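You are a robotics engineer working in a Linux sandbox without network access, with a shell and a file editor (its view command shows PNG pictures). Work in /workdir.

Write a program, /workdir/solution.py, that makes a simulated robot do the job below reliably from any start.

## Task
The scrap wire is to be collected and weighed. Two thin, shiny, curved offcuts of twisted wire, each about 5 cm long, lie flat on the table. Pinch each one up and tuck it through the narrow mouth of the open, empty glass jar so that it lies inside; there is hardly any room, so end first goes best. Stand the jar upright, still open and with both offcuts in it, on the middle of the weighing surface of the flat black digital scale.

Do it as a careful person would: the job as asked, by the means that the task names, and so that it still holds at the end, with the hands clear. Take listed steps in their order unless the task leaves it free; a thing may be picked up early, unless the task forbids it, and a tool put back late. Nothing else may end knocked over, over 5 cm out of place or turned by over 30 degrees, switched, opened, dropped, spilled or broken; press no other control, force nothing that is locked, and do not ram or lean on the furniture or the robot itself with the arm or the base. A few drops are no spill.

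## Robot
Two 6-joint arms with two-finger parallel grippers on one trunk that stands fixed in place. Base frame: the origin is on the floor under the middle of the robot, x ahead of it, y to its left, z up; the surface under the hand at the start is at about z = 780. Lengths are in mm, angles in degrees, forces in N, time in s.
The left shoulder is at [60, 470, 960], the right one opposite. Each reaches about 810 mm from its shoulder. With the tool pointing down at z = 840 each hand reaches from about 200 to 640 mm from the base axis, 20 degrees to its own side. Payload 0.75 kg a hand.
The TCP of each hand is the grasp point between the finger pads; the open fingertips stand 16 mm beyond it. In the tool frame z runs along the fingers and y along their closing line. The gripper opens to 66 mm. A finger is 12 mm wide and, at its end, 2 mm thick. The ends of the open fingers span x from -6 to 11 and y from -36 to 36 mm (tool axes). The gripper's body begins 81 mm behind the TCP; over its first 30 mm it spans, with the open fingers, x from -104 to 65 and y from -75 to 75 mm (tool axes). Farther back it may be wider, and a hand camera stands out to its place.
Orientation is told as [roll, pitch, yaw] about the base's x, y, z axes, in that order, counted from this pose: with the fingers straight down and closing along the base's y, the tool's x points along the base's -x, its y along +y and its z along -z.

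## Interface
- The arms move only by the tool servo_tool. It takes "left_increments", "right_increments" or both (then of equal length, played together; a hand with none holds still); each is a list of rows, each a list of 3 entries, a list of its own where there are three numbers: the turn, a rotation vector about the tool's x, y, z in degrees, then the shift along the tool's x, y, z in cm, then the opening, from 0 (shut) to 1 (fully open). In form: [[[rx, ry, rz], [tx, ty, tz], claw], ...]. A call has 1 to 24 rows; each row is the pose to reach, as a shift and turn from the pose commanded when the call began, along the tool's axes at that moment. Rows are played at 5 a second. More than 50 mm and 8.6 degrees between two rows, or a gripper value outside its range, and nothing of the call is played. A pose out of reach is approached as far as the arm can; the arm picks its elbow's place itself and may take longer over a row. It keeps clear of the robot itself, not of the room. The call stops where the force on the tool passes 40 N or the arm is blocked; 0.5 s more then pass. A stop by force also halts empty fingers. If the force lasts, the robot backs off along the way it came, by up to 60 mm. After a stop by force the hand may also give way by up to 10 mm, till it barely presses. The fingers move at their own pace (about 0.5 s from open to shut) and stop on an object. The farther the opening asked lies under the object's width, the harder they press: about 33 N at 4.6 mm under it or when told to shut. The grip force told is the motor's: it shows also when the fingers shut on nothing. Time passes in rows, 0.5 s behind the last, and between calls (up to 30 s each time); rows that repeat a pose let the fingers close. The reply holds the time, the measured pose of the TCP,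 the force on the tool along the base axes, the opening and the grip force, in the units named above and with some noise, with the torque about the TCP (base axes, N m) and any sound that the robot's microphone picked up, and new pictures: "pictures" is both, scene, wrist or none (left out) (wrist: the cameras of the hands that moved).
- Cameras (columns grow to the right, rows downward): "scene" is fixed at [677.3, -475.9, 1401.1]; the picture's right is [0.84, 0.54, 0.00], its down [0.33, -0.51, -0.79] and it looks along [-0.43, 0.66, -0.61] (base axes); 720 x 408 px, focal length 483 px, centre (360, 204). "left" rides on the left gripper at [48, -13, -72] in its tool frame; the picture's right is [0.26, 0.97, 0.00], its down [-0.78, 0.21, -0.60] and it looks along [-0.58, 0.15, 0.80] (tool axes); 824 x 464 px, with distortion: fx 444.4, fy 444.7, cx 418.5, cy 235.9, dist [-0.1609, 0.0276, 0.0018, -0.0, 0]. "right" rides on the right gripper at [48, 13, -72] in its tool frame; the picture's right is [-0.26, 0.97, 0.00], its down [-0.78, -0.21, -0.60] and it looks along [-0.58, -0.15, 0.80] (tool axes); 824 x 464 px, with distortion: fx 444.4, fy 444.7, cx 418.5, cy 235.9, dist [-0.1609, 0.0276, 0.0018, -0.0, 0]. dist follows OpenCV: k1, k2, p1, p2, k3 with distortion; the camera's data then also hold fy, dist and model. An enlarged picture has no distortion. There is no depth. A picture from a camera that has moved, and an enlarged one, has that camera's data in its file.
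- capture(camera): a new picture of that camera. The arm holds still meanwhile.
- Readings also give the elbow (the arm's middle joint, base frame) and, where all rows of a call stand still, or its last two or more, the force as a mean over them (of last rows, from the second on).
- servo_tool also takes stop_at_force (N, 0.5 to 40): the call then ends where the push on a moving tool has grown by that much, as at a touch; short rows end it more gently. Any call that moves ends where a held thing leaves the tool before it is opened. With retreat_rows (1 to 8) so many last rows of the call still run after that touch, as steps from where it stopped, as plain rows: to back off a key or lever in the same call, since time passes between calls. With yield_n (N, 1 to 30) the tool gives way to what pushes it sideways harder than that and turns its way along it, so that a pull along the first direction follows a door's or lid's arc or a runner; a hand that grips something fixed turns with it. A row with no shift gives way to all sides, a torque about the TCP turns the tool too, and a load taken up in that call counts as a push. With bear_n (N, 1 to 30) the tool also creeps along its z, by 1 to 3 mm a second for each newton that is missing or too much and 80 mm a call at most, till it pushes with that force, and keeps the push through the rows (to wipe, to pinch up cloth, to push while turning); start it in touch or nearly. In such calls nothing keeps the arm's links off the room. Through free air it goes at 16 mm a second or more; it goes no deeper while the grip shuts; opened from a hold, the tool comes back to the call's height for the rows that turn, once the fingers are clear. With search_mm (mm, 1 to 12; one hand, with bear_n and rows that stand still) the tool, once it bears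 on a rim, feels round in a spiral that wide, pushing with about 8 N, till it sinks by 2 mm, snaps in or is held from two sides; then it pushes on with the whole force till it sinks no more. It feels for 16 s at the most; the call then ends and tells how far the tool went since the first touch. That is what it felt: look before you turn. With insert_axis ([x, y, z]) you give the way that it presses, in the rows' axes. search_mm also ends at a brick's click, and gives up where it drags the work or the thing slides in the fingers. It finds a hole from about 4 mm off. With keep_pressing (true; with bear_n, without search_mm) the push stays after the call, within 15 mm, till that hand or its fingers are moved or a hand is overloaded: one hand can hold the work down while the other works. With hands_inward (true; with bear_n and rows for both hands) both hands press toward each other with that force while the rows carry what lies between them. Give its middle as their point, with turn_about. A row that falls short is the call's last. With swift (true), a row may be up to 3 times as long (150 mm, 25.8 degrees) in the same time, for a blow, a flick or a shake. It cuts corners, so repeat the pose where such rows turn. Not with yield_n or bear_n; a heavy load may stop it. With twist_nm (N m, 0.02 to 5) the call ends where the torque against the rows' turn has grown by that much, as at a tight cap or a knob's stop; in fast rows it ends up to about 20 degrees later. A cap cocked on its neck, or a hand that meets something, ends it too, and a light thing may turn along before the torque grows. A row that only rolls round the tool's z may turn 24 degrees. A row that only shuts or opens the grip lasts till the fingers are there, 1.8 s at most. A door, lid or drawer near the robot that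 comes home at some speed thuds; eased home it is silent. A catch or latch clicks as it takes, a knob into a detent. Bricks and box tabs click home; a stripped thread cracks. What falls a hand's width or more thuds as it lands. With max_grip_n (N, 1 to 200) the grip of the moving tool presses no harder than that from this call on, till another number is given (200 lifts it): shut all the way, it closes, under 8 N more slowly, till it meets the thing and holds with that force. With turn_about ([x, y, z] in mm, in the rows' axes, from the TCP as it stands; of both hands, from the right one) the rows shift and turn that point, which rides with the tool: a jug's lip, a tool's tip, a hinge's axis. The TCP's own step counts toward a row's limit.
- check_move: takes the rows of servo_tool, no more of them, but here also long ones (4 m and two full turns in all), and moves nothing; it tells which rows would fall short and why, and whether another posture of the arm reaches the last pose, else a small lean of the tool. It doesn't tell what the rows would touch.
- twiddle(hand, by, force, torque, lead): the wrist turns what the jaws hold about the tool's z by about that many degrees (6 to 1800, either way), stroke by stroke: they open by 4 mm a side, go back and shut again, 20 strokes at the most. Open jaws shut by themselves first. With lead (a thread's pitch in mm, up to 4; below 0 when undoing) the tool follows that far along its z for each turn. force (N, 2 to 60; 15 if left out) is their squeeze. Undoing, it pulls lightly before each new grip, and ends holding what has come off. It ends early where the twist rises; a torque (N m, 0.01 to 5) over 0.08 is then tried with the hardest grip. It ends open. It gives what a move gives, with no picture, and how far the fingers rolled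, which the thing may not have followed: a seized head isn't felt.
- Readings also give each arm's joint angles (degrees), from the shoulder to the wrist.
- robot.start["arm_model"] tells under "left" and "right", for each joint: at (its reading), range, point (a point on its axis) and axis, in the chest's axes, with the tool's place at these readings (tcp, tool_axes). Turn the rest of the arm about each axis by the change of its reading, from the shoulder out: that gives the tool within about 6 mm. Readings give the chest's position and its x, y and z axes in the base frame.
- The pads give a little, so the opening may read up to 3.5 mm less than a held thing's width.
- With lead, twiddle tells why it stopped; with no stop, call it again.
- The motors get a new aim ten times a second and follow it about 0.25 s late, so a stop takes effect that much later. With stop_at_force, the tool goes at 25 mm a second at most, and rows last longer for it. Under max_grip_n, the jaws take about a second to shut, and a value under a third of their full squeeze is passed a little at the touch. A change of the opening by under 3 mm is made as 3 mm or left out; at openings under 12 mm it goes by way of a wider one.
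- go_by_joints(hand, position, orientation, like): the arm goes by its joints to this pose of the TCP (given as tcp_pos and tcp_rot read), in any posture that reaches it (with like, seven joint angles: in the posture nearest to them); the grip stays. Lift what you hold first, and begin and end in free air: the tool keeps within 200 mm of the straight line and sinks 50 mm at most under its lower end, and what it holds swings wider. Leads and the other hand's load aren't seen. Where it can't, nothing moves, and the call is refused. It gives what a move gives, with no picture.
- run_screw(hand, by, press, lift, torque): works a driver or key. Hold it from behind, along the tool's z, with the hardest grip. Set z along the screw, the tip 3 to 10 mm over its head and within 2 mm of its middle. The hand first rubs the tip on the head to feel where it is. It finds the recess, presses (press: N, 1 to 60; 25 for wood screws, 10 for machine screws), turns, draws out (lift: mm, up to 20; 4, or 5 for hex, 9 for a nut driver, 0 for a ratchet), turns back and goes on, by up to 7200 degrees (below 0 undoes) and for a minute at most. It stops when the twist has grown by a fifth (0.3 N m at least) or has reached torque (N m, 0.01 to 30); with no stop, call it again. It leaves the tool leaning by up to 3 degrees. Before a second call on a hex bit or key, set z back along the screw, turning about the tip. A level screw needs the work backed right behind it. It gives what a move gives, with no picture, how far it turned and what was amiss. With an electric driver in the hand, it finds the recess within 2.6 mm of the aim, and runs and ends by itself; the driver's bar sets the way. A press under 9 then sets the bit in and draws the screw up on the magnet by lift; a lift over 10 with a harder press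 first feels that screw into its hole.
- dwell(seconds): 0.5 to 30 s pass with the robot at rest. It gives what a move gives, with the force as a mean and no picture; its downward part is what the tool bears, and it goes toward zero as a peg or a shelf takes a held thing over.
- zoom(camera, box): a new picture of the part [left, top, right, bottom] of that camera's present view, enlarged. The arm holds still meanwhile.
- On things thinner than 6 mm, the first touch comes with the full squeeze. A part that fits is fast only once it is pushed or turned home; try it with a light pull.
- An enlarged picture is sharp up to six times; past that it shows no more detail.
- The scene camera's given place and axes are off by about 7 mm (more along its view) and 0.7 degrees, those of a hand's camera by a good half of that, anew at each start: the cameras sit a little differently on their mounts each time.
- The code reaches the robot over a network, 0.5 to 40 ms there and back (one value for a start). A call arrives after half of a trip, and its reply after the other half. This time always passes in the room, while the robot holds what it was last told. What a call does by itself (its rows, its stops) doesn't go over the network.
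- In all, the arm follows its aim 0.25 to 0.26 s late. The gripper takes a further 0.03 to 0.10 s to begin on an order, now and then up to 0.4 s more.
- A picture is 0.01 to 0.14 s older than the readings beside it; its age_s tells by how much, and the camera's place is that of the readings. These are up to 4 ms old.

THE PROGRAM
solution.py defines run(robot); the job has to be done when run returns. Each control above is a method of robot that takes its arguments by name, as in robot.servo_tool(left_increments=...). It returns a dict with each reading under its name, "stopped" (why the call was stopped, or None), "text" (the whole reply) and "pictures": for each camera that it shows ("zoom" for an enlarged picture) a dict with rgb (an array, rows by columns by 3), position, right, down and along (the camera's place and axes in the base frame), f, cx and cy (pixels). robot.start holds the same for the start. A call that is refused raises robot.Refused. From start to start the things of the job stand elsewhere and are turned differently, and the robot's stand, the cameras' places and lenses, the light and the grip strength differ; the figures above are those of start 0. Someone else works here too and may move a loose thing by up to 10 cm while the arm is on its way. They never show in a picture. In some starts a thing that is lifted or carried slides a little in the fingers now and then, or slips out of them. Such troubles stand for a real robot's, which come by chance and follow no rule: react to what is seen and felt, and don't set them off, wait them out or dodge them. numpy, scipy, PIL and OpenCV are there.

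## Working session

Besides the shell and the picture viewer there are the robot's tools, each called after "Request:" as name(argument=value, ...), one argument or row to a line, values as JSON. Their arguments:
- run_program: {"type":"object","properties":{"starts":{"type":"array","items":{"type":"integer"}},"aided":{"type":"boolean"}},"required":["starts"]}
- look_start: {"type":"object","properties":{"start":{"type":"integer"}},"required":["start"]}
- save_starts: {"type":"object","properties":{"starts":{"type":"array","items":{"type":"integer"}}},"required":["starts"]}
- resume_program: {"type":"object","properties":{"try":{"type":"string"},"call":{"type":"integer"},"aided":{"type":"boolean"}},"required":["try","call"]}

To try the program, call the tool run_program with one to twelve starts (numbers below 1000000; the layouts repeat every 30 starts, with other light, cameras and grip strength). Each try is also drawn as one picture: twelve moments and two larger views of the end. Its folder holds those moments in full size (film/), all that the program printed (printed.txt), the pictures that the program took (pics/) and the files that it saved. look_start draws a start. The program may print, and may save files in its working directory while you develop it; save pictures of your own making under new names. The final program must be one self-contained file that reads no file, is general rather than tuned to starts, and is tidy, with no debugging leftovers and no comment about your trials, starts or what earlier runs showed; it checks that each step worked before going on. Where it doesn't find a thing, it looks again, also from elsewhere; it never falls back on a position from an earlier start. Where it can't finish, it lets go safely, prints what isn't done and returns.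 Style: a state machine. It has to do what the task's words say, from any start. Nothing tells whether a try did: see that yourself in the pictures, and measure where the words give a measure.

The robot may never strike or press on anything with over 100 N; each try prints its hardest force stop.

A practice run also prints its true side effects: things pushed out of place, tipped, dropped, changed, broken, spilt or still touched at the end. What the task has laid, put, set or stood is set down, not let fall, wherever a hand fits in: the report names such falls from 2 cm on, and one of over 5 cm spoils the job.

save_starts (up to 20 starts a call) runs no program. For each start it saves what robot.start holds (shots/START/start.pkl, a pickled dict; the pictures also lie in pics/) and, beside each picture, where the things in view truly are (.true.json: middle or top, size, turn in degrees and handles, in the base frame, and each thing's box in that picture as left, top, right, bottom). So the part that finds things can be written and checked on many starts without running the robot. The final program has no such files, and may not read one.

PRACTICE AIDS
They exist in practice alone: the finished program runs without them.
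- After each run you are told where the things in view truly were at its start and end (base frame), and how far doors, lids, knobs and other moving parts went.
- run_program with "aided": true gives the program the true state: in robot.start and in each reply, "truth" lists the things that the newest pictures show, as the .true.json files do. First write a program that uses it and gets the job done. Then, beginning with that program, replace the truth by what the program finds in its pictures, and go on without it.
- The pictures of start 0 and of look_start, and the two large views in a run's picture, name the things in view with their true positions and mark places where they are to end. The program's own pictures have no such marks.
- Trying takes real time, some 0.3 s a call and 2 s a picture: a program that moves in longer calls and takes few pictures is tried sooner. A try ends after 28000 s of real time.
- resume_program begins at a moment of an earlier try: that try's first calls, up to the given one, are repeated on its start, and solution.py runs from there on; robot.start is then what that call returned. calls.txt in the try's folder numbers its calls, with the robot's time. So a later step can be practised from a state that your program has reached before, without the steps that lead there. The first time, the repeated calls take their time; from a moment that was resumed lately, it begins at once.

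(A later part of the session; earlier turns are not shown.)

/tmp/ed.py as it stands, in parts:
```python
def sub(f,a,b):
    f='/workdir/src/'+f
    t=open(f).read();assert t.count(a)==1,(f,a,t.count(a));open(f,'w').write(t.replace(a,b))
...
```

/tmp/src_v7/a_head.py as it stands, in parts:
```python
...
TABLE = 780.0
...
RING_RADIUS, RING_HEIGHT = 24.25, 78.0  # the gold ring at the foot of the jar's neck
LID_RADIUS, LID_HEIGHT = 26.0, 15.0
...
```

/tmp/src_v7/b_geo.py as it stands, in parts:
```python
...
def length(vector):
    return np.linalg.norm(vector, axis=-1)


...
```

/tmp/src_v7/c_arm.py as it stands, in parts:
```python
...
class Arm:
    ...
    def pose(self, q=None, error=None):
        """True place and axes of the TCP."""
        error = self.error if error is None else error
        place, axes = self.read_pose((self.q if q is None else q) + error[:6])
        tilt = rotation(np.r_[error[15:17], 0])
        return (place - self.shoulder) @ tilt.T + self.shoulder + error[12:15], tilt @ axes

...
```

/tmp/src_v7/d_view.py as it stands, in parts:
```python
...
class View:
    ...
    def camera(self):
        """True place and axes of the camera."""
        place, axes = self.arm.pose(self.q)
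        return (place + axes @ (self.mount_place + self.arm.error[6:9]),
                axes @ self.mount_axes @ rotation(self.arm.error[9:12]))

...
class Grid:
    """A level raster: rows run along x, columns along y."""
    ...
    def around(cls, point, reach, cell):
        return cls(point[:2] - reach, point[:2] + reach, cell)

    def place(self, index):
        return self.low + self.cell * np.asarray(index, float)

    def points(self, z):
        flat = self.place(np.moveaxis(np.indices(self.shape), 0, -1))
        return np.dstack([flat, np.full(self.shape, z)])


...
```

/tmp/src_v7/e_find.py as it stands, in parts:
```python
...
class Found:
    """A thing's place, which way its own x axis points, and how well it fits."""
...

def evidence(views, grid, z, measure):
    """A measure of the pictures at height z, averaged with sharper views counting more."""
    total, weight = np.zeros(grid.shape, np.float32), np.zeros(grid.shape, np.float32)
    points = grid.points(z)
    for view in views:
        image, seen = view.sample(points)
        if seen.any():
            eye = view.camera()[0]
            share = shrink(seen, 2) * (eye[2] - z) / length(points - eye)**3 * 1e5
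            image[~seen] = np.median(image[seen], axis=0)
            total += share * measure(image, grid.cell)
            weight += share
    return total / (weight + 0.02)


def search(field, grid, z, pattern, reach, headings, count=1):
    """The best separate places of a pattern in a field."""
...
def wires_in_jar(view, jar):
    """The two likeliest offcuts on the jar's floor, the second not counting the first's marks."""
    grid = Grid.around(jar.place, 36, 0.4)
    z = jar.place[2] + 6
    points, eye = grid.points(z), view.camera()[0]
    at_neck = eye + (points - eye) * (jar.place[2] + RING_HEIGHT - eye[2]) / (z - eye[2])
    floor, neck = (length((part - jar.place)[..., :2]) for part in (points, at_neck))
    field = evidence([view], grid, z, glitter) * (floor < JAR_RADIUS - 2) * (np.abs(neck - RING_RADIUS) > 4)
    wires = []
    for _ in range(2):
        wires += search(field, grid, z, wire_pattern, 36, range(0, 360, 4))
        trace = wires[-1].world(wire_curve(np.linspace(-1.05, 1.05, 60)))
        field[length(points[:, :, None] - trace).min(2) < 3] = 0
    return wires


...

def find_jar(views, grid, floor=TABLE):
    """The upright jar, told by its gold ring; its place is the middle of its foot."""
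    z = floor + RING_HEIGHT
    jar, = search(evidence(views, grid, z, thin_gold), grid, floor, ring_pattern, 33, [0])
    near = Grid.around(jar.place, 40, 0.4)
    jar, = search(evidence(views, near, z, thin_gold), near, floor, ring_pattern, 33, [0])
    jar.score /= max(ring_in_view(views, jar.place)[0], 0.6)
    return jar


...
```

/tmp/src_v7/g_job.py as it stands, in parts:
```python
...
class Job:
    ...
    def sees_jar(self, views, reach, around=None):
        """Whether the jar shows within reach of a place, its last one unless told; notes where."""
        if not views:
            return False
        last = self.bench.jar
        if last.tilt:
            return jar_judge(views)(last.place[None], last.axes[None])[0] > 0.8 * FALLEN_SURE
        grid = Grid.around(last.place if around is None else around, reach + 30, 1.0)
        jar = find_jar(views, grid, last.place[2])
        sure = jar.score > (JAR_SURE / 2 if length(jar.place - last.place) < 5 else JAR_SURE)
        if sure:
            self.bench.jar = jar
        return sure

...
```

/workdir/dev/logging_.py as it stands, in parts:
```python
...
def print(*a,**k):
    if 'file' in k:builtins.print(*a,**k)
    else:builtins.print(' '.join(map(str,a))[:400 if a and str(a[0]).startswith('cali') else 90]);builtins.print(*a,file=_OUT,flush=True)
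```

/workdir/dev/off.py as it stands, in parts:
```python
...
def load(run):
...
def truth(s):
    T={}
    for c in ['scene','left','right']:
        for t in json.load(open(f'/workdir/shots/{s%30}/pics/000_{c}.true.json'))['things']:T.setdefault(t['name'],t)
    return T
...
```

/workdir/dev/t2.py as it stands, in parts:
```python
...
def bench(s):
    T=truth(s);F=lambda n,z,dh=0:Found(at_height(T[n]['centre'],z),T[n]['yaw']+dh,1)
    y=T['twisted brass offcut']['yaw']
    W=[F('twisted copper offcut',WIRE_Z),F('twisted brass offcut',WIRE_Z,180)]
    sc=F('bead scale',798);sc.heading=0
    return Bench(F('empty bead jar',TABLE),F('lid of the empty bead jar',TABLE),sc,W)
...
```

```bash
cd /workdir && python dev/sv.py 026_start126:17,40,63,88 026_start127:42,43 && cat dev/off.py && cat src/d_view.py
```

```text
import os,sys,types,pickle,glob
sys.path.insert(0,'/workdir')
from mont import mont
for f in sorted(glob.glob('/workdir/src/*.py')): exec(compile(open(f).read(),f,'exec'))
View.from_above=lambda self,g,z:self.sample(g.points(z))
np.set_printoptions(suppress=True,linewidth=220)
def load(run):
    D=pickle.load(open(run if run[0]=='/' else f'/workdir/runs/{run}/log.pkl','rb'));rb=types.SimpleNamespace(start=D['start'])
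    rb.start['pictures']=pickle.load(open('/workdir/shots/0/start.pkl','rb'))['pictures'] if 'pictures' not in rb.start else rb.start['pictures']
    A={s:Arm(rb,s) for s in('left','right')};V=[]
    for e in D['views']:
        a=A[e['side']];a.q=e['q'];a.gap=e['gap'];v=View(a,e['picture']);v.tag=e['tag'];v.e=e;V.append(v)
    for a,er in zip(A.values(),D['errors']):a.error=er
    if len(V)>=14:
        for a in A.values():balance(a,V[:14])
    return A,V,D
def bgr(x): return np.ascontiguousarray(np.clip(x,0,255).astype(np.uint8)[:,:,::-1])
def save(im,n='v.png'): cv2.imwrite('/workdir/'+n,im)
import json,warnings
warnings.simplefilter('ignore')
def truth(s):
    T={}
    for c in ['scene','left','right']:
        for t in json.load(open(f'/workdir/shots/{s%30}/pics/000_{c}.true.json'))['things']:T.setdefault(t['name'],t)
    return T
def fused(V,g,z):
    S=[v.from_above(g,z) for v in V];a=np.array([np.where(s[...,None],im,np.nan) for im,s in S]);return np.nan_to_num(np.nanmedian(a,0))
S7=[1,2,5,7,9,11,17,28]
def proj(v,P):
    pl,ax=v.camera();p=v.picture;K=np.array([[p['f'],0,p['cx']],[0,p.get('fy',p['f']),p['cy']],[0,0,1.]])
    return cv2.projectPoints(((np.asarray(P,float).reshape(-1,3)-pl)@ax),np.zeros(3),np.zeros(3),K,np.array(p.get('dist',np.zeros(5)),float))[0][:,0]
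def dots(im,v,P,c=(0,255,0),r=1):
    for u in proj(v,P):
        if np.abs(u).max()<3000:cv2.circle(im,tuple(int(round(x)) for x in u),r,c,-1)
    return im
def circ(c,r,n=24): return c+r*unit(np.arange(n)*360/n)

# ---------------------------------------------------------------- pictures

class View:
    """A hand camera's picture, with the arm's posture when it was taken."""

    def __init__(self, arm, picture):
        self.arm, self.q, self.gap = arm, arm.q.copy(), arm.gap
        self.picture = picture
        self.rgb = picture["rgb"]
        place, axes = arm.read_pose(self.q)
        told = np.array([picture["right"], picture["down"], picture["along"]]).T
        self.mount_place = axes.T @ (picture["position"] - place)
        self.mount_axes = axes.T @ Rotation.from_matrix(told).as_matrix()

    def foreseen(self, q, gap):
        """The same camera in another posture, to tell what it would have in view."""
        view = copy.copy(self)
        view.q, view.gap = q, gap
        return view

    def camera(self):
        """True place and axes of the camera."""
        place, axes = self.arm.pose(self.q)
        return (place + axes @ (self.mount_place + self.arm.error[6:9]),
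                axes @ self.mount_axes @ rotation(self.arm.error[9:12]))

    def _slopes(self, points):
        """Directions to points, as right and down per unit along the view."""
        place, axes = self.camera()
        local = ((points - place) @ axes).astype(np.float32)
        return np.clip(local[..., :2] / np.maximum(local[..., 2:], 1e-3), -8, 8)

    def pixels(self, points):
        """The pixels of a raster of points, and which of these are in plain view."""
        slopes = self._slopes(points)
        x, y = np.moveaxis(slopes, -1, 0)
        k1, k2, p1, p2, k3 = np.float32(self.picture.get("dist", np.zeros(5)))
        r2 = x * x + y * y
        swell = 1 + r2 * (k1 + r2 * (k2 + r2 * k3))
        f = self.picture["f"]
        u = f * (x * swell + 2 * p1 * x * y + p2 * (r2 + 2 * x * x)) + self.picture["cx"]
        v = (self.picture.get("fy", f) * (y * swell + 2 * p2 * x * y + p1 * (r2 + 2 * y * y))
             + self.picture["cy"])
        height, width = self.rgb.shape[:2]
        inside = (r2 < 2.2) & (u > 1) & (u < width - 2) & (v > 1) & (v < height - 2)
        hidden = cv2.remap(self._fingers(), 300 * slopes + 450, None, cv2.INTER_NEAREST)
        return np.where(inside[..., None], np.dstack([u, v]), -9).astype(np.float32), inside & (hidden == 0)

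    def sample(self, points):
        """The colours at a raster of points, and which of these are in plain view."""
        pixels, seen = self.pixels(points)
        colours = cv2.remap(self.rgb, pixels, None, cv2.INTER_LINEAR)
        return np.minimum(colours * self.arm.colour_gain, 255), seen

    def _fingers(self):
        """Mask of the fingers over the directions of view, with a small margin."""
        place, axes = self.arm.pose(self.q)
        mask = np.zeros((900, 900), np.uint8)
        for sense in (-1, 1):
            corners = (FINGER + [0, self.gap / 2, 0]) * [1, sense, 1]
            outline = np.int32(300 * self._slopes(place + corners @ axes.T) + 450)
            for first in range(0, len(outline) - 4, 4):
                cv2.fillConvexPoly(mask, cv2.convexHull(outline[first:first + 8]), 1)
        return cv2.dilate(mask, np.ones((11, 11), np.uint8))


class Grid:
    """A level raster: rows run along x, columns along y."""

    def __init__(self, low, high, cell):
        self.low, self.cell = np.array(low[:2], float), cell
        self.shape = tuple(np.ceil((np.array(high[:2]) - self.low) / cell).astype(int))

    @classmethod
    def around(cls, point, reach, cell):
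        return cls(point[:2] - reach, point[:2] + reach, cell)

    def place(self, index):
        return self.low + self.cell * np.asarray(index, float)

    def points(self, z):
        flat = self.place(np.moveaxis(np.indices(self.shape), 0, -1))
        return np.dstack([flat, np.full(self.shape, z)])


def blur(image, sigma):
    return cv2.GaussianBlur(np.asarray(image, np.float32), (0, 0), sigma)


def shrink(mask, cells):
    return cv2.erode(mask.astype(np.uint8), np.ones((2 * cells + 1,) * 2, np.uint8)) > 0


def is_wood(image):
    red, green, blue = np.moveaxis(blur(image, 1.2), -1, 0)
    return (red > 1.35 * green) & (red > 1.5 * blue) & (red > 25)


def is_black(image):
    red, green, blue = np.moveaxis(blur(image, 1.2), -1, 0)
    return (red < 1.35 * green) & (red > 0.9 * green) & (green < 1.3 * blue + 5) & (red < 185)


# ------------------------------------------------------------- calibration

def balance(arm, views):
    """Take the colour cast out of an arm's camera, going by the table where no glare pales it."""
    arm.colour_gain = np.ones(3, np.float32)
    points = Grid((280, -200), (560, 200), 4).points(TABLE)
    samples = [view.sample(points) for view in views if view.arm is arm]
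    colours = np.vstack([blur(image, 1)[shrink(seen & (image.max(2) < 240), 1)] for image, seen in samples]) + 1
    if len(colours) > 300:
        hues = colours / colours[:, 1:2]
        arm.colour_gain *= TABLE_HUE / np.median(hues[hues[:, 0] >= np.percentile(hues[:, 0], 70)], axis=0)


def grain(view):
    """Marks in the table's grain: their rough places, rays and descriptors."""
    grid = Grid((200, -350), (640, 420), 1.0)
    image, seen = view.sample(grid.points(TABLE))
    wood = shrink(is_wood(image) & seen, 2)
    shade = np.log(image.sum(2) + 20)
    detail = (blur(shade, 0.6) - blur(shade * wood, 8) / (blur(wood, 8) + 1e-4)) * wood
    sift = cv2.SIFT_create(1200, contrastThreshold=0.015, edgeThreshold=20)
    marks, codes = sift.detectAndCompute(np.clip(128 + 700 * detail, 0, 255).astype(np.uint8),
                                         shrink(wood, 2).astype(np.uint8))
    if len(marks) < 20:
        return None
    places = grid.place([mark.pt[::-1] for mark in marks]) - 0.25 * grid.cell
    eye, axes = view.camera()
    rays = (np.c_[places, np.full(len(places), TABLE)] - eye) @ axes
    return places.astype(np.float32), rays / rays[:, 2:], codes / length(codes)[:, None]


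def shared_rays(one, other):
    """Rays of the marks that two views have in common."""
    likeness = one[2] @ other[2].T
    for axis in (0, 1):
        likeness[np.abs(one[0][:, None, axis] - other[0][None, :, axis]) > 130] = 0
    second, best = np.partition(likeness, -2, axis=1)[:, -2:].T
    i = np.flatnonzero(1 - best < 0.64 * (1 - second))
    j = likeness.argmax(1)[i]
    if len(i) >= 15:
        fits = cv2.findHomography(one[0][i], other[0][j], cv2.RANSAC, 1.2)[1]
        if fits is not None and fits.sum() >= 15:
            keep = np.flatnonzero(fits)
            keep = keep[::len(keep) // 40 + 1]
            return one[1][i[keep]], other[1][j[keep]]
    return None


def calibrate(arms, views):
    """Fit the arms' errors so that all views agree on the table's grain.

    Returns the remaining disagreement, about in pixels, and the views that took part.
    """
    for arm in arms:
        balance(arm, views)
    marks = [grain(view) for view in views]
    pairs = [(i, j, *rays) for i, j in itertools.combinations(range(len(views)), 2)
             if marks[i] and marks[j] and (rays := shared_rays(marks[i], marks[j]))]
    if not pairs:
        return np.inf, []
    owners = np.concatenate([np.tile([i, j], (len(a), 1)) for i, j, a, _ in pairs]).T
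    rays = np.stack([np.vstack([pair[k] for pair in pairs]) for k in (2, 3)])

    def misfit(errors):
        for arm, error in zip(arms, errors.reshape(len(arms), -1)):
            arm.error = error
        eyes, axes = (np.array(part)[owners] for part in zip(*(view.camera() for view in views)))
        ways = apply(axes, rays)
        depth = (TABLE - eyes[..., 2]) / ways[..., 2]
        hits = eyes[..., :2] + ways[..., :2] * depth[..., None]
        return ((hits[0] - hits[1]) * (600 / depth.sum(0))[:, None]).ravel()

    spread = np.tile(Arm.ERROR_SPREAD, len(arms))
    errors = np.concatenate([arm.error for arm in arms])
    for outlier in (30, 20, 10, 5, 2, 1, 1, 1):
        miss = misfit(errors)
        slope = np.stack([(misfit(errors + nudge) - miss) / 1e-4
                          for nudge in 1e-4 * np.eye(len(errors))], 1)
        doubt = 1 + np.repeat(length(miss.reshape(-1, 2)) / outlier, 2)**2
        weighted = slope.T * (min(4, 6000 / len(miss)) / doubt)
        errors = errors - np.linalg.solve(weighted @ slope + np.diag(spread**-2.0),
                                          weighted @ miss + errors / spread**2)
    return np.median(np.abs(misfit(errors))), [views[i] for i in np.unique(owners)]
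```

View /workdir/v.png

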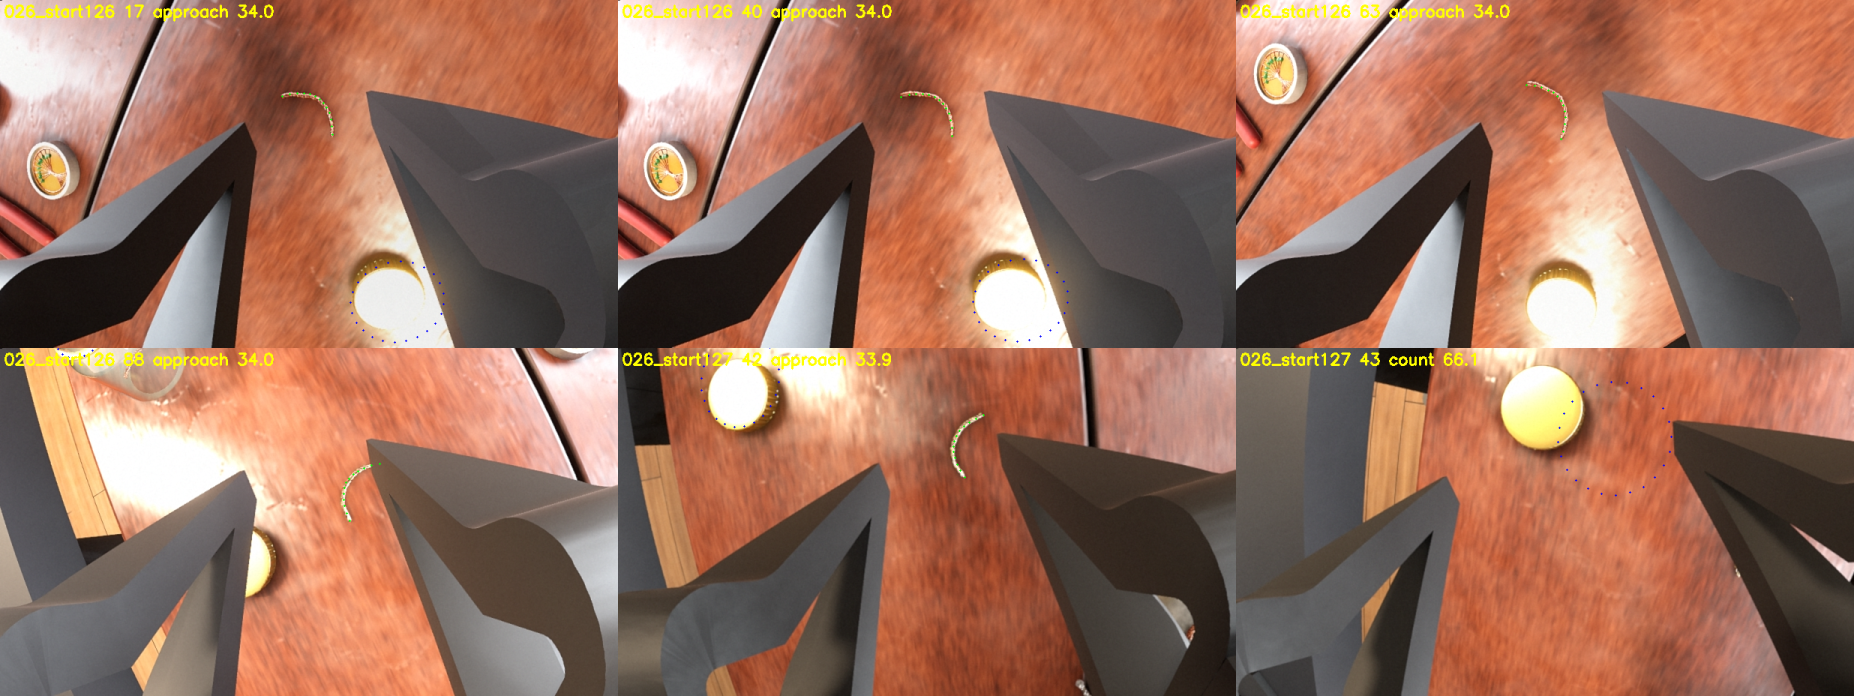

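```bash
cd /workdir && ls runs | tr '\n' ' ' && cat dev/hook.py && cat src/f_plan.py
```

```text
003_start0 004_start1 005_start2 005_start5 006_start3 007_start1 007_start11 007_start17 007_start2 007_start28 007_start5 007_start7 007_start9 008_start0 009_start0 009_start1 010_start2 010_start3 010_start5 010_start6 010_start8 010_start9 011_start33 011_start36 011_start37 011_start39 011_start42 011_start45 011_start51 011_start57 012_start36 012_start39 012_start51 012_start57 013_start39 013_start63 013_start66 013_start70 013_start75 013_start81 013_start87 014_start103 014_start104 014_start106 014_start108 014_start109 014_start110 014_start112 014_start113 014_start114 014_start115 014_start116 014_start94 015_start114 015_start115 015_start29 015_start37 015_start42 015_start63 015_start66 015_start70 016_start115 016_start29 016_start37 016_start42 016_start51 016_start63 016_start66 016_start70 017_start115 018_start115 019_start115 020_start115 021_start0 021_start103 021_start115 022_start0 022_start103 022_start115 022_start2 022_start29 022_start8 023_start103 023_start115 023_start2 023_start29 023_start8 024_start114 024_start115 024_start17 025_start114 026_start120 026_start121 026_start122 026_start123 026_start124 026_start125 026_start126 026_start127 026_start128 026_start129 026_start130 026_start131 import traceback
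def _zoom(robot,p,name,r=60):
    P=robot.start['pictures']['scene'];d=p-np.array(P['position']);z=d@P['along']
    u=P['cx']+P['f']*(d@P['right'])/z;v=P['cy']+P['f']*(d@P['down'])/z
    u=np.clip(u,r*1.5,719-r*1.5);v=np.clip(v,r,407-r)
    im=robot.zoom(camera='scene',box=[int(u-1.5*r),int(v-r),int(u+1.5*r),int(v+r)])['pictures']['zoom']['rgb']
    cv2.imwrite(f'z_{len(_LOG):03d}_{name}.png',im[:,:,::-1])
_SEQ=[]
def _snap(job):
    b=job.bench
    return None if b is None else {k:[dict(vars(x),views=()) for x in v] if k=='wires' else dict(vars(v)) for k,v in vars(b).items() if k in('jar','lid','scale','wires')}
_JOB=[]
def _wrap(name):
    f=getattr(Job,name)
    def g(self):
        _TAG[0]=name;_SEQ.append(name);dbg('==',name,'inside',self.inside);n=len(_LOG)
        try:
            r=f(self)
        finally:
            for e in _LOG[n:]:e.setdefault('B',_snap(self));e.setdefault('held',self.held)
        if name=='choose' and r is State.APPROACH:dbg('  pinch',self.grip.arm.side,self.grip.along,self.grip.cost)
        if name=='choose' and self.move and r in(State.GRASP_JAR,State.CHECK_SCALE):dbg('  move',self.move.arm.side,self.move.goal.place,self.move.goal.heading,self.move.goal.tilt,self.move.cost)
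        if name=='survey' and self.bench:dbg('  bench',[(x.place,round(x.score,2)) for x in [self.bench.jar,self.bench.lid,self.bench.scale]+self.bench.wires])
        return r
    setattr(Job,name,g)
for _s in State:
    if hasattr(Job,_s.name.lower()):_wrap(_s.name.lower())
def _logged(name):
    f=globals()[name]
    def g(*a,**k):
        r=f(*a,**k);dbg('  ',name,[(x.place.round(1).tolist(),round(float(x.heading)),round(float(x.score),2))+(('tilt',float(x.tilt)) if x.tilt else ()) for x in (r if isinstance(r,list) else [r])] if name!='calibrate' else (round(r[0],2),len(r[1])));return r
    globals()[name]=g
for _n in('wire_on_rim','find_jar','find_wires','wires_in_jar','find_scale','calibrate','find_fallen_jar'):_logged(_n)
def run(robot):
    job=Job(robot)
    try:job.run()
    except Exception:dbg(traceback.format_exc());raise
    finally:
        print(' '.join(s[:4] for s in _SEQ));dump(robot,errors=[a.error for a in job.arms],B=_snap(job))


# ---------------------------------------------------------------- planning

def spaced(low, high, pitch):
    return np.linspace(low, high, int(abs(high - low) / pitch) + 2)


def finger_points(gap):
    """Points along the edges of both fingers, tool frame."""
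    rings = (FINGER + [0, gap / 2, 0]).reshape(-1, 4, 3)
    one = np.vstack([np.linspace(a, b, count).reshape(-1, 3)
                     for a, b, count in zip(rings, rings[1:], (13, 3, 3))])
    return np.vstack([one, one * [1, -1, 1]])


BODY = np.vstack([np.transpose(choices(spaced(*x, 18), spaced(*y, 18), z)) for x, y, z in BODY_BOXES])
OPEN_RAY = np.array([-0.45, 0.0, 0.89])     # a hand camera's best view between open fingers
SHUT_RAY = np.array([-0.27, 0.0, 0.96])     # and past shut ones


def column_distance(outside, above):
    """Distance from a thing that stands on the table."""
    return np.hypot(np.maximum(outside, 0), np.maximum(above, 0)) + np.minimum(np.maximum(outside, above), 0)


@dataclass
class Bench:
    """What is known to stand on the table."""
    jar: Found
    lid: Found
    scale: Found
    wires: list

    def distance(self, points, jar=True):
        """How near a set of points comes to the things that stand up from the table.

        The back of the bench, beyond the things of the job, counts as crowded.
        """
        z = points[..., 2] - TABLE
        things = [self.jar.world(JAR_HEIGHT * UP)] + [thing.place for thing in [self.jar] + self.wires]
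        back = max(self.scale.place[0] + 160, np.max(things, 0)[0] + 70)
        gaps = [column_distance(box_distance(self.scale.local(points), SCALE_HALF), z - SCALE_HEIGHT),
                column_distance(length((points - self.lid.place)[..., :2]) - LID_RADIUS, z - LID_HEIGHT),
                column_distance(back - points[..., 0], z - 120),
                column_distance(points[..., 0] - STAND_X, points[..., 2] - STAND_Z) - 8]
        if jar:
            local = self.jar.local(points)
            gaps.append(column_distance(length(local[..., :2]) - JAR_RADIUS,
                                        np.abs(local[..., 2] - JAR_HEIGHT / 2) - JAR_HEIGHT / 2))
        return np.min(gaps, axis=(0, -1))

    def clearance(self, place, axes, gap, jar=True):
        """How near the hand comes to anything, but for the fingers to the table."""
        body = placed(BODY, place, axes)
        return np.minimum.reduce([self.distance(body), body[..., 2].min(-1) - TABLE,
                                  self.distance(placed(finger_points(gap), place, axes), jar)])

    def free_spots(self, start):
        """Places on the open table before the robot, the roomiest and nearest to a start first."""
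        x, y = choices(range(300, 481, 20), range(-200, 161, 20))
        spots = np.c_[x, y, np.full(len(x), TABLE)]
        others = [thing for thing in [self.jar] + self.wires if thing is not start]
        apart = np.min([length(spots - thing.place) for thing in others] + [np.full(len(x), 180)], 0)
        free = (self.distance(spots[:, None], False) > JAR_RADIUS + 20) & (apart > 80)
        return spots[free][np.argsort((0.15 * length(spots - start.place) - apart)[free])]


def shortfall(value, wanted):
    return np.maximum(wanted - value, 0) / wanted


@dataclass
class Pinch:
    """How to take an offcut: where along it, and the tool's axes in the offcut's frame."""
    arm: Arm
    along: float
    axes: np.ndarray
    cost: float = 0.0

    def pose(self, wire):
        """The TCP's pose with the fingertips' lower edge on the table at the offcut."""
        axes = turn(2, wire.heading) @ self.axes
        edges = apply(axes[..., None, :, :], TIP + np.array([[-5.5, 0, 0], [5.5, 0, 0]]))
        low = edges[..., 2].min(-1)
        weight = np.exp((low[..., None] - edges[..., 2]) / 3)[..., None]
        contact = (edges * weight).sum(-2) / weight.sum(-2)
        contact[..., 2] = low + WIRE_Z - TABLE
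        return wire.world(wire_curve(self.along)) - contact, axes

    def held(self):
        """The offcut's points in the tool frame, once the pads have lined it up."""
        tangent = bearing(wire_curve(self.along + 0.01) - wire_curve(self.along - 0.01))
        skew = wrap(2 * (bearing(self.axes[:, 1]) - 90 - tangent)) / 2
        spot = wire_curve(self.along)
        place, axes = self.pose(Found(np.zeros(3), 0.0, 1.0))
        return ((WIRE - spot) @ turn(2, skew).T + spot - place) @ axes


@dataclass
class Tuck:
    """How to let an offcut go: the TCP's offset from the jar's foot, and its axes."""
    offset: np.ndarray
    axes: np.ndarray
    hover: float    # this much higher, the offcut clears the rim
    cost: float


def plan_tuck(arm, held, bench):
    """The best way to hang a held offcut end first into the jar, or None."""
    swing, lean, roll = choices(range(-60, 61, 15), range(20, 66, 5), range(-165, 180, 15))
    axes = tool_axes(arm.heading_to(bench.jar.place) + swing, lean, roll)
    wire = held @ inverse(axes)
    middle = wire[..., :2].mean(1)
    for step in range(2, 30):
        farthest = length(wire[..., :2] - middle[:, None]).argmax(1)
        middle += (wire[np.arange(len(wire)), farthest, :2] - middle) / (step + 1)
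    radius = length(wire[..., :2] - middle[:, None]).max(1)
    fingers = finger_points(RELEASE_GAP) @ inverse(axes)
    outside = length(fingers[..., :2] - middle[:, None]) - (MOUTH_RADIUS - RIM_MARGIN)
    height = (np.minimum(8 * outside, RIM_MARGIN) - fingers[..., 2]).max(1)
    offset = np.c_[-middle, JAR_HEIGHT + height]
    depth = -(height + wire[..., 2].mean(1))
    hover = 10 - (height + wire[..., 2].min(1))
    place = bench.jar.place + offset
    room = np.minimum(arm.room_at(place, axes), arm.room_at(place + hover[:, None] * UP, axes))
    cost = (radius - 8) / 3 - depth / 10 + 3 * shortfall(room, 15)**2 + np.abs(swing) / 90
    cost[(radius > MOUTH_RADIUS - 7) | (room < 0) | (depth < 0)] = np.inf
    for i in np.argsort(cost)[:40]:
        if cost[i] < np.inf and bench.clearance(place[i], axes[i], RELEASE_GAP, False) > 12:
            return Tuck(offset[i], axes[i], hover[i], cost[i])
    return None


def plan_sighting(arm, place, axes, jar):
    """A posture with the same axes, near a place and no lower, that has the jar's ring in view."""
    shifts = np.transpose(choices(range(-120, 121, 15), range(-120, 121, 15), (0, 30, 60)))
    shown = ring_in_view([arm.lens.foreseen(arm.joints(place, axes), arm.gap)], jar.place - shifts)
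    q = arm.joints(place + shifts, axes)
    return q[np.argmax(np.where(arm.room(q) > 0, shown - length(shifts) / 300, -9))]


def possible_pinches(arms, wire, bench, misses):
    """Each way to pinch an offcut, with how far behind its middle the fingers take it.

    Ways like those that have missed before cost more.
    """
    behind, sense, skew, lean, roll, tilt = choices((-0.65, 0, 0.65), (-1, 1), (-20, -10, 0, 10, 20),
                                                    range(5, 41, 5), (0, 180), (-7, 0, 7))
    along = -sense * behind
    tangent = bearing(sense[:, None] * (wire_curve(along + 0.01) - wire_curve(along - 0.01)))
    local = turn(2, tangent + skew) @ turn(0, tilt) @ tool_axes(0, lean, roll)
    place, axes = Pinch(None, along, local).pose(wire)
    plain = np.abs(skew) / 20 + np.abs(tilt) / 3 + np.abs(lean - 25) / 25 + (roll == 0)
    plain += sum(length(rotation_vector(miss.T @ axes)) < 18 for miss in misses)
    for arm in arms:
        top = arm.raised(place, axes)
        room = np.minimum(arm.room_at(place, axes), arm.room_at(top, axes) + 5)
        usable = np.flatnonzero(room > 0)
        clear = np.min([bench.clearance(spot[usable], axes[usable], gap) for spot, gap in (
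            (place, PINCH_GAP), (place + LOOK_RISE * UP, LOOK_GAP), ((place + top) / 2, LOOK_GAP))], 0)
        cost = plain[usable] + 3 * shortfall(room[usable], 15)**2 + 8 * shortfall(clear, 25)**2
        for i, price in zip(usable[clear > 6], cost[clear > 6]):
            yield Pinch(arm, along[i], local[i], price), behind[i]


def plan_pinch(arms, wire, bench, misses=()):
    """The best way to pinch up an offcut, or None.

    It is one that leads straight on to the jar, unless another is so much easier that
    it is worth laying the offcut down somewhere better first.
    """
    ways = list(possible_pinches(arms, wire, bench, misses))
    plans = [replace(pinch, cost=pinch.cost + abs(behind) + 3.5) for pinch, behind in ways]
    direct = [replace(pinch, cost=pinch.cost + 2 * (0.65 - behind)) for pinch, behind in ways if behind >= 0]
    for pinch in sorted(direct, key=lambda pinch: pinch.cost)[:40]:
        if tuck := plan_tuck(pinch.arm, pinch.held(), bench):
            plans.append(replace(pinch, cost=pinch.cost + tuck.cost))
    return min(plans, key=lambda pinch: pinch.cost, default=None)


def plan_unhooking(arms, wire, bench):
    """The best way to pinch the middle of an offcut that hangs in the jar's mouth, or None."""
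    heading, lean, flip = choices(range(0, 360, 15), range(0, 26, 5), (0, 180))
    local = tool_axes(heading, lean, heading + flip)
    place, axes = Pinch(None, 0.0, local).pose(wire)
    clear = bench.clearance(place, axes, MOUTH_GAP, False)
    plans = []
    for arm in arms:
        room = np.minimum(arm.room_at(place, axes), arm.room_at(place + 40 * UP, axes))
        cost = lean / 10 + 3 * shortfall(room, 15)**2
        plans += [Pinch(arm, 0.0, local[i], cost[i]) for i in np.flatnonzero((room > 0) & (clear > 12))]
    return min(plans, key=lambda pinch: pinch.cost, default=None)


def plan_laying(arms, pinch, wire, bench):
    """Where to lay a pinched offcut so that it is easy to take again; else where it was."""
    arm, best, least = pinch.arm, wire, np.inf
    for spot in bench.free_spots(wire)[:60]:
        for swing in (0, 180, 30, 210, -30, 150, 90, -90):
            laid = Found(at_height(spot, WIRE_Z), arm.heading_to(spot) + swing, wire.score)
            place, axes = pinch.pose(laid)
            if arm.room_at(place, axes) > 8 and bench.clearance(place, axes, PINCH_GAP) > 12:
                again = plan_pinch(arms, laid, bench)
                if again and again.cost < least:
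                    best, least = laid, again.cost
                break
        if least < 2:
            break
    return best


def plan_view(arms, point, distance, bench, side=None):
    """An arm and a posture that look down on a point from a distance, or None.

    The view comes from straight above, or a little from the side of a given heading.
    """
    swing, lean, roll = choices(range(-90, 91, 15), range(10, 51, 5), range(-170, 171, 10))
    ray = -UP if side is None else -turn(2, side) @ turn(1, 25) @ UP
    options = []
    for arm in arms:
        axes = tool_axes(arm.heading_to(point) + swing, lean, roll)
        place = point - distance * ray - axes @ arm.lens.mount_place
        q = arm.joints(place, axes)
        off = length(ray @ axes - OPEN_RAY) if arm.opening else 4 * length(ray @ axes - SHUT_RAY)
        cost = 8 * off + 2 * shortfall(arm.room(q), 15) + np.abs(q - arm.q).max(1) / 150
        cost[~(arm.room(q) > 0) | (off > 0.3)] = np.inf
        options += [(cost[i], arm, q[i]) for i in np.argsort(cost)[:20]
                    if cost[i] < np.inf and bench.clearance(place[i], axes[i], FULL_GAP) > 18]
    return min(options, key=lambda option: option[0])[1:] if options else None


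@dataclass
class Carry:
    """How to take the jar by its neck and where to put it: the tool's axes at both ends."""
    arm: Arm
    goal: Found
    first: np.ndarray
    last: np.ndarray
    cost: float = 0.0


def neck_grip(jar, axes):
    """The TCP's place with the fingertips across the jar's neck, just over its ring."""
    axes = jar.axes.T @ axes
    dip = 5.5 * np.abs(axes[..., 2:, 0])
    return jar.world((RING_HEIGHT + dip) * UP - axes @ (TIP - [0, 0, 5]) * [1, 1, 0] - (axes @ TIP) * UP)


def jar_way(foot, up, axes, goal, like):
    """The held jar's foot and the tool's axes on the way to over a goal.

    The jar is just high enough to clear the scale.  It takes on the goal's tilt as it
    goes, and turns till the fingers close along the same line as those of the given axes.
    """
    share = np.linspace(0, 1, 17)
    heading, tilt = bearing(up), tilt_of(up)
    tipping = (goal.tilt - tilt) * share
    tipped = turn(2, heading) @ turn(1, tipping) @ turn(2, -heading) @ axes
    spin = wrap(bearing(like[:, 1]) - bearing(tipped[-1, :, 1]))
    way = turn(2, spin * share) @ tipped
    ups = way @ axes.T @ up
    first, last = foot + RING_HEIGHT * up, goal.world(RING_HEIGHT * UP)
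    feet = first + share[:, None] * (last - first) - RING_HEIGHT * ups
    feet[:, 2] = TABLE + SCALE_HEIGHT + 12 + heel(tilt + tipping)
    return feet, way


def plan_carry(arms, goal, bench):
    """The best way to take the jar to a goal, or None."""
    jar = bench.jar
    swing, twist, lean, roll = choices([0] if goal.tilt else range(-75, 76, 15),
                                       range(-30, 31, 15) if jar.tilt else [0],
                                       range(10, 121 if goal.tilt else 91, 5), (0, 180))
    plain = np.abs(lean - 20 - (jar.tilt + goal.tilt) / 3) / 20 + np.abs(swing) / 60 + np.abs(twist) / 30
    options = []
    for arm in arms:
        first, last = (pose.axes @ tool_axes(twist if pose.tilt else arm.heading_to(pose.place) + swing, lean, roll)
                       for pose in (jar, goal))
        start, end = neck_grip(jar, first), neck_grip(goal, last)
        at_ends = np.min([arm.room_at(place + rise * UP, axes)
                          for place, axes in ((start, first), (end, last)) for rise in (0, 45)], 0)
        order = np.argsort(plain + 4 * shortfall(at_ends, 15)**2)
        for i in order[at_ends[order] > 0][:60]:
            feet, way = jar_way(jar.place, jar.axes[:, 2], first[i], goal, last[i])
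            places = np.vstack([start[i], feet + way @ first[i].T @ (start[i] - jar.place), end[i]])
            axes = np.vstack([way[:1], way, way[-1:]])
            room = min(at_ends[i], arm.room_at(places, axes).min())
            clear = bench.clearance(places[::2], axes[::2], FULL_GAP, False).min() if room > 0 else 0
            if clear > 4:
                cost = plain[i] + 0.7 * (roll[i] == 0) + 4 * shortfall(room, 15)**2 + 8 * shortfall(clear, 25)**2
                options.append(Carry(arm, goal, first[i], last[i], cost))
    return min(options, key=lambda carry: carry.cost, default=None)


def plan_shift(arms, bench, tries=60):
    """A way to stand the jar elsewhere on the table, out of the offcuts' way, or None."""
    moves = []
    for spot in bench.free_spots(bench.jar)[:tries]:
        if length(spot - bench.jar.place) > 40 and (move := plan_carry(arms, Found(spot, 0.0, 1.0), bench)):
            moves.append(move)
            if move.cost < 2.5:
                break
    return min(moves, key=lambda move: move.cost, default=None)


def plan_righting(arms, bench):
    """A way to stand a fallen jar up, or to lay it so that this gets easier; or None."""
    best = plan_shift(arms, bench)
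    if bench.jar.tilt < 60 or (best and best.cost < 4):
        return best
    for spot, heading in itertools.product(bench.free_spots(bench.jar)[:40:4], (180, 120, 240)):
        laid = Found(spot + heel(90) * UP - JAR_HEIGHT / 2 * unit(heading), heading, 1.0, 90)
        if move := plan_carry(arms, laid, bench):
            then = plan_shift(arms, replace(bench, jar=laid), 6)
            if then and then.cost < 2.5 and not (best and best.cost < move.cost + 1):
                return move
    return best
```

```bash
cd /workdir && cat src/b_geo.py src/c_arm.py; nproc
```

```text
# ---------------------------------------------------------------- geometry

def turn(axis, angle):
    """Rotation matrices about the x (0), y (1) or z (2) axis."""
    angle = np.radians(np.asarray(angle, float))
    i, j = (axis + 1) % 3, (axis + 2) % 3
    m = np.zeros(angle.shape + (3, 3))
    m[..., axis, axis] = 1
    m[..., i, i] = m[..., j, j] = np.cos(angle)
    m[..., j, i] = np.sin(angle)
    m[..., i, j] = -np.sin(angle)
    return m


def rotation(vector):
    return Rotation.from_rotvec(vector, degrees=True).as_matrix()


def rotation_vector(matrix):
    return Rotation.from_matrix(matrix).as_rotvec(degrees=True)


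def inverse(matrix):
    return np.swapaxes(matrix, -1, -2)


def apply(matrix, vector):
    return np.einsum("...ij,...j->...i", matrix, vector)


def tool_axes(heading, lean, roll=0.0):
    """Fingers that lean from straight down towards a heading, then rolled."""
    return turn(2, heading) @ turn(1, -np.asarray(lean)) @ TOOL_DOWN @ turn(2, roll)


def wrap(angle):
    return (np.asarray(angle) + 180.0) % 360.0 - 180.0


def bearing(vector):
    return np.degrees(np.arctan2(vector[..., 1], vector[..., 0]))


def tilt_of(way):
    """How far a unit vector is from straight up."""
    return np.degrees(np.arccos(np.clip(way[..., 2], -1, 1)))


def unit(heading):
    return turn(2, heading)[..., 0]


def length(vector):
    return np.linalg.norm(vector, axis=-1)


def at_height(point, z):
    return np.array([point[0], point[1], z], float)


def placed(points, place, axes):
    """Tool points in the base frame, for one pose or many."""
    return np.asarray(place)[..., None, :] + points @ inverse(axes)


def choices(*ranges):
    """All combinations of some values, one flat array for each range."""
    return [part.ravel() for part in np.meshgrid(*(np.array(r, float) for r in ranges))]

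# -------------------------------------------------------------------- arms

class Blocked(Exception):
    """A move was stopped, or its goal can't be reached."""


class Arm:
    """One arm, steered in joint space with its friction and errors made up for."""

    JOINTS = [0, 1, 3, 4, 5, 6]
    PARK = np.array([0.0, -10.0, 95.0, 0.0, 90.0, 0.0])
    # Expected size of the errors: joint zeros, camera shift and turn, base shift and tilt.
    ERROR_SPREAD = np.r_[2, 2, 2, 5, 3, 4, [4] * 3, [0.4] * 3, [6] * 3, [0.4] * 2]

    def __init__(self, robot, side):
        self.robot, self.side = robot, side
        self._read_model(robot.start)
        self.error = np.zeros(len(self.ERROR_SPREAD))
        # How far the command has to lead each joint, going up and going down.
        self.lead = {1: np.array([0.2, 0.0, 0.2, 0.25, 0.25, 0.25]),
                     -1: np.array([-0.2, -2.3, -0.9, -0.25, -0.25, -0.25])}
        self.opening = FULL_GAP
        self.colour_gain = np.ones(3, np.float32)
        self._read(robot.start)
        self.command = self.q.copy()
        self.lens = View(self, robot.start["pictures"][side])

    def _read_model(self, start):
        model = start["arm_model"][self.side]
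        points = np.array(model["point"])[self.JOINTS]
        axes = np.array(model["axis"])[self.JOINTS]
        self.limits = np.array(model["range"])[self.JOINTS]
        self.shoulder = points[1] + start["chest position"]
        spin = np.sign(axes[0, 2])
        self.signs = np.array([spin, 1, 1, spin, 1, spin])
        at = np.array(model["at"])[self.JOINTS] * self.signs
        self.upper = (turn(2, at[0]) @ turn(1, at[1])).T @ (points[2] - points[1]) * [1, 0, 1]
        self.forearm = length(points[4] - points[2])
        self.hand = length(model["tcp"] - points[4])

    def _read(self, reply):
        """Take the readings; the pose tells the joints finer than they are read."""
        told = np.array(reply[self.side + "_joint angles"])[self.JOINTS]
        roll, pitch, yaw = reply[self.side + "_tcp_rot"]
        axes = turn(2, yaw) @ turn(1, pitch) @ turn(0, roll) @ TOOL_DOWN
        finer = self.read_joints(np.array(reply[self.side + "_tcp_pos"]), axes)
        self.q = finer if np.abs(finer - told).max() < 0.5 else told
        self.gap = reply[self.side + "_finger_gap"]

    # Kinematics.  "Read" poses are the motors' idea; the others are corrected.

    def read_pose(self, q):
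        a = np.moveaxis(np.asarray(q) * self.signs, -1, 0)
        upper = turn(2, a[0]) @ turn(1, a[1])
        fore = upper @ turn(1, a[2])
        axes = fore @ turn(2, a[3]) @ turn(1, a[4]) @ turn(2, a[5])
        return (self.shoulder + upper @ self.upper + self.forearm * fore[..., 2]
                + self.hand * axes[..., 2]), axes

    def read_joints(self, place, axes):
        """Joints for a read pose, elbow up and wrist bent down; NaN out of reach."""
        wrist = place - self.hand * axes[..., 2] - self.shoulder
        span, upper = length(wrist), length(self.upper)
        crook = np.degrees(np.arctan2(self.upper[0], self.upper[2]))
        with np.errstate(invalid="ignore"):
            rise = np.degrees(np.arccos((span**2 + upper**2 - self.forearm**2) / (2 * span * upper)))
            bend = np.degrees(np.arccos((span**2 - upper**2 - self.forearm**2) / (2 * self.forearm * upper)))
        yaw = bearing(wrist)
        lift = np.degrees(np.arccos(wrist[..., 2] / span)) - rise - crook
        rest = inverse(turn(2, yaw) @ turn(1, lift + bend + crook)) @ axes
        return np.stack([yaw, lift, bend + crook, bearing(rest[..., :, 2]),
                         np.degrees(np.arccos(np.clip(rest[..., 2, 2], -1, 1))),
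                         bearing(rest[..., 2, :] * [-1, 1, 1])], -1) * self.signs

    def pose(self, q=None, error=None):
        """True place and axes of the TCP."""
        error = self.error if error is None else error
        place, axes = self.read_pose((self.q if q is None else q) + error[:6])
        tilt = rotation(np.r_[error[15:17], 0])
        return (place - self.shoulder) @ tilt.T + self.shoulder + error[12:15], tilt @ axes

    def joints(self, place, axes):
        """Joint readings at which the TCP truly has this pose."""
        tilt = rotation(np.r_[self.error[15:17], 0])
        place = (place - self.shoulder - self.error[12:15]) @ tilt + self.shoulder
        return self.read_joints(place, tilt.T @ axes) - self.error[:6]

    def room(self, q):
        """Degrees left to the nearest limit, stretched elbow or straight wrist."""
        low = np.maximum(self.limits[:, 0] + 3, [-120, -60, 30, -100, 12, -180])
        high = np.minimum(self.limits[:, 1] - 3, [120, 90, 150, 100, 180, 180])
        return np.nan_to_num(np.minimum(q - low, high - q).min(-1), nan=-99.0)

    def heading_to(self, point):
        return bearing(point - self.shoulder)

    def room_at(self, place, axes):
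        return self.room(self.joints(place, axes))

    def raised(self, place, axes, z=TRAVEL_Z):
        """The TCP's place straight up at height z, drawn in where the arm is too short."""
        place = place + np.maximum(z - place[..., 2:], 0) * UP
        wrist = place - self.hand * axes[..., 2] - self.shoulder
        reach = np.sqrt((length(self.upper) + self.forearm - 24)**2 - wrist[..., 2]**2)
        return place - np.maximum(length(wrist[..., :2]) - reach, 0)[..., None] * unit(bearing(wrist))

    # Motion.

    def sync(self):
        """Tell the pose outright, so that the command is known again."""
        place, axes = self.read_pose(self.q)
        angles = Rotation.from_matrix(axes @ TOOL_DOWN).as_euler("xyz", degrees=True)
        self.command = self.q.copy()
        self._read(self.robot.go_by_joints(hand=self.side, position=place.tolist(),
                                           orientation=angles.tolist(),
                                           like=np.insert(self.q, 2, 0.0).tolist()))

    def _play(self, commands, **options):
        for first in range(0, len(commands), 24):
            part = np.array(commands[first:first + 24])
            origin, frame = self.read_pose(self.command)
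            places, axes = self.read_pose(part)
            rows = [[spin.tolist(), shift.tolist(), self.opening / FULL_GAP] for spin, shift
                    in zip(rotation_vector(frame.T @ axes), (places - origin) @ frame / 10)]
            reply = self.robot.servo_tool(**{self.side + "_increments": rows}, **options)
            self._read(reply)
            self.command = part[-1]
            if reply["stopped"] or "out of reach" in reply["text"]:
                self.command = self.q.copy()
                raise Blocked(reply["stopped"] or "out of reach")

    def _fill(self, start, end, step):
        """Commands from start to end, at most step mm and 8 degrees apart."""
        places, axes = self.read_pose(np.linspace(start, end, 41))
        spins = length(rotation_vector(inverse(axes[:-1]) @ axes[1:]))
        rows = 40 * max(length(np.diff(places, axis=0)).max() / step, spins.max() / 8)
        return list(np.linspace(start, end, int(rows) + 2)[1:])

    def follow(self, path, step=35.0, learn=True):
        """Go through joint postures, each joint's command leading it by its friction."""
        path = np.clip(path, self.limits[:, 0] + 1, self.limits[:, 1] - 1)
        commands, command, before = [], self.command, self.q
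        far = np.abs(path[-1] - self.q) > 1.5
        for q in path:
            way = np.where(np.abs(q - before) > 0.1, np.sign(q - before), 0)
            aim = np.where(way == 0, command, q + np.where(way > 0, self.lead[1], self.lead[-1]))
            commands += self._fill(command, aim, step)
            command, before = aim, np.where(way == 0, before, q)
        self._play(commands + commands[-1:])
        if learn:
            for sense, lead in self.lead.items():
                lead += np.where((way == sense) & far, np.clip(0.6 * (path[-1] - self.q), -0.3, 0.3), 0)

    def slide(self, place, axes=None, step=15.0, within=None, learn=True):
        """Go in a straight line to a true pose of the TCP."""
        here, now = self.pose()
        spin = rotation_vector(now.T @ (now if axes is None else axes))
        share = np.linspace(0, 1, int(length(place - here) / step) + 2)[1:, None]
        path = self.joints(here + share * (place - here), now @ rotation(share * spin))
        if self.room(path).min() < -6:
            raise Blocked("out of reach")
        self.follow(path, 45.0, learn)
        for _ in range(3):
            if within and length((self.pose()[0] - place)[:2]) > within:
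                self.follow([path[-1]])

    def grip(self, opening, press=0.0):
        """Move the fingers, the joints keeping only a share of their present push."""
        ease = self.q + (self.lead[1] + self.lead[-1]) / 2
        hold = ease + press * (self.command - ease)
        self._play(self._fill(self.command, hold, 30))
        self.opening = opening
        self._play([hold] * 4)

    def look(self):
        return View(self, self.robot.capture(camera=self.side)["pictures"][self.side])

2
```

```bash
cd /workdir && cp -r src /tmp/src_v8_pre && cat > /tmp/p1.py <<'EOF'
exec(open('/tmp/ed.py').read())
sub('d_view.py','''    def _slopes(self, points):''','''    def in_line(self, points, z):
        """Where the lines of sight through points pass a height."""
        eye = self.camera()[0]
        return eye + (points - eye) * (z - eye[2]) / (points[..., 2:] - eye[2])

    def _slopes(self, points):''')
sub('e_find.py','''def evidence(views, grid, z, measure):
    """A measure of the pictures at height z, averaged with sharper views counting more."""
''','''def evidence(views, grid, z, measure, lid=None):
    """A measure of the pictures at height z, averaged with sharper views counting more.

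    If the lid is given, what is seen against it is left out.
    """
''')
sub('e_find.py','''            image[~seen] = np.median''','''            if lid:
                share *= length((view.in_line(points, TABLE + LID_HEIGHT / 2) - lid.place)[..., :2]) > LID_RADIUS + 7
            image[~seen] = np.median''')
sub('e_find.py','''    points, eye = grid.points(z), view.camera()[0]
    at_neck = eye + (points - eye) * (jar.place[2] + RING_HEIGHT - eye[2]) / (z - eye[2])
''','''    points = grid.points(z)
    at_neck = view.in_line(points, jar.place[2] + RING_HEIGHT)
''')
sub('e_find.py','''def find_jar(views, grid, floor=TABLE):
    """The upright jar, told by its gold ring; its place is the middle of its foot."""
    z = floor + RING_HEIGHT
    jar, = search(evidence(views, grid, z, thin_gold), grid, floor, ring_pattern, 33, [0])
    near = Grid.around(jar.place, 40, 0.4)
    jar, = search(evidence(views, near, z, thin_gold), near, floor, ring_pattern, 33, [0])
''','''def find_jar(views, grid, floor, lid=None):
    """The upright jar, told by its gold ring; its place is the middle of its foot.

    In a single view, the rim of a glaring lid would pass for the ring unless the lid is given.
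    """
    z = floor + RING_HEIGHT
    jar, = search(evidence(views, grid, z, thin_gold, lid), grid, floor, ring_pattern, 33, [0])
    near = Grid.around(jar.place, 40, 0.4)
    jar, = search(evidence(views, near, z, thin_gold, lid), near, floor, ring_pattern, 33, [0])
''')
sub('g_job.py','''find_jar(views, grid, last.place[2])''','''find_jar(views, grid, last.place[2], self.bench.lid)''')
EOF
python /tmp/p1.py && cat > dev/t33.py <<'EOF'
exec(open('/workdir/dev/off.py').read())
import re
runs=[os.path.basename(d) for p in sys.argv[1:] for d in sorted(glob.glob(f'/workdir/runs/{p}*')) if os.path.exists(d+'/log.pkl')]
for r in runs:
    A,V,D=load(r);s=int(r.split('start')[1]);T=truth(s)
    lt=[np.array(t.get('middle',t.get('top'))) for n,t in T.items() if 'lid' in n]
    lids={tuple(v.e['B']['lid']['place'].round()) for v in V if v.e.get('B')}
    out=[]
    prev=None
    for i,v in enumerate(V):
        B=v.e.get('B')
        if v.tag in('approach','aim','tuck','count','grasp_jar') and B and not B['jar']['tilt']:
            if v.tag=='approach' and V[i-1].tag=='approach' and V[i-2].tag!='approach':continue
            lid=Found(**B['lid']);jar=B['jar']['place']
            c=jar if v.tag!='approach' else (v.arm.pose(v.q)[0])
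            g=Grid.around(c,180 if v.tag=='approach' else 130,1.0)
            a=find_jar([v],g,jar[2]);b=find_jar([v],g,jar[2],lid)
            if abs(a.score-b.score)>0.02 or length(a.place-b.place)>0.6:
                out.append(f'    {i} {v.tag} known {jar[:2].round()} old {a.place[:2].round(1)} {a.score:.2f} new {b.place[:2].round(1)} {b.score:.2f}')
    print(r,'lid err',[round(float(length((np.array(l)-lt[0])[:2])),1) for l in lids] if lt else None);print('\n'.join(out),flush=True) if out else None
EOF
timeout 560 python dev/t33.py 026
```

```text
Traceback (most recent call last):
  File "/workdir/dev/t33.py", line 20, in <module>
    print(r,'lid err',[round(float(length((np.array(l)-lt[0])[:2])),1) for l in lids] if lt else None);print('\n'.join(out),flush=True) if out else None
                                           ~~~~~~~~~~~^~~~~~
TypeError: unsupported operand type(s) for -: 'float' and 'NoneType'
```

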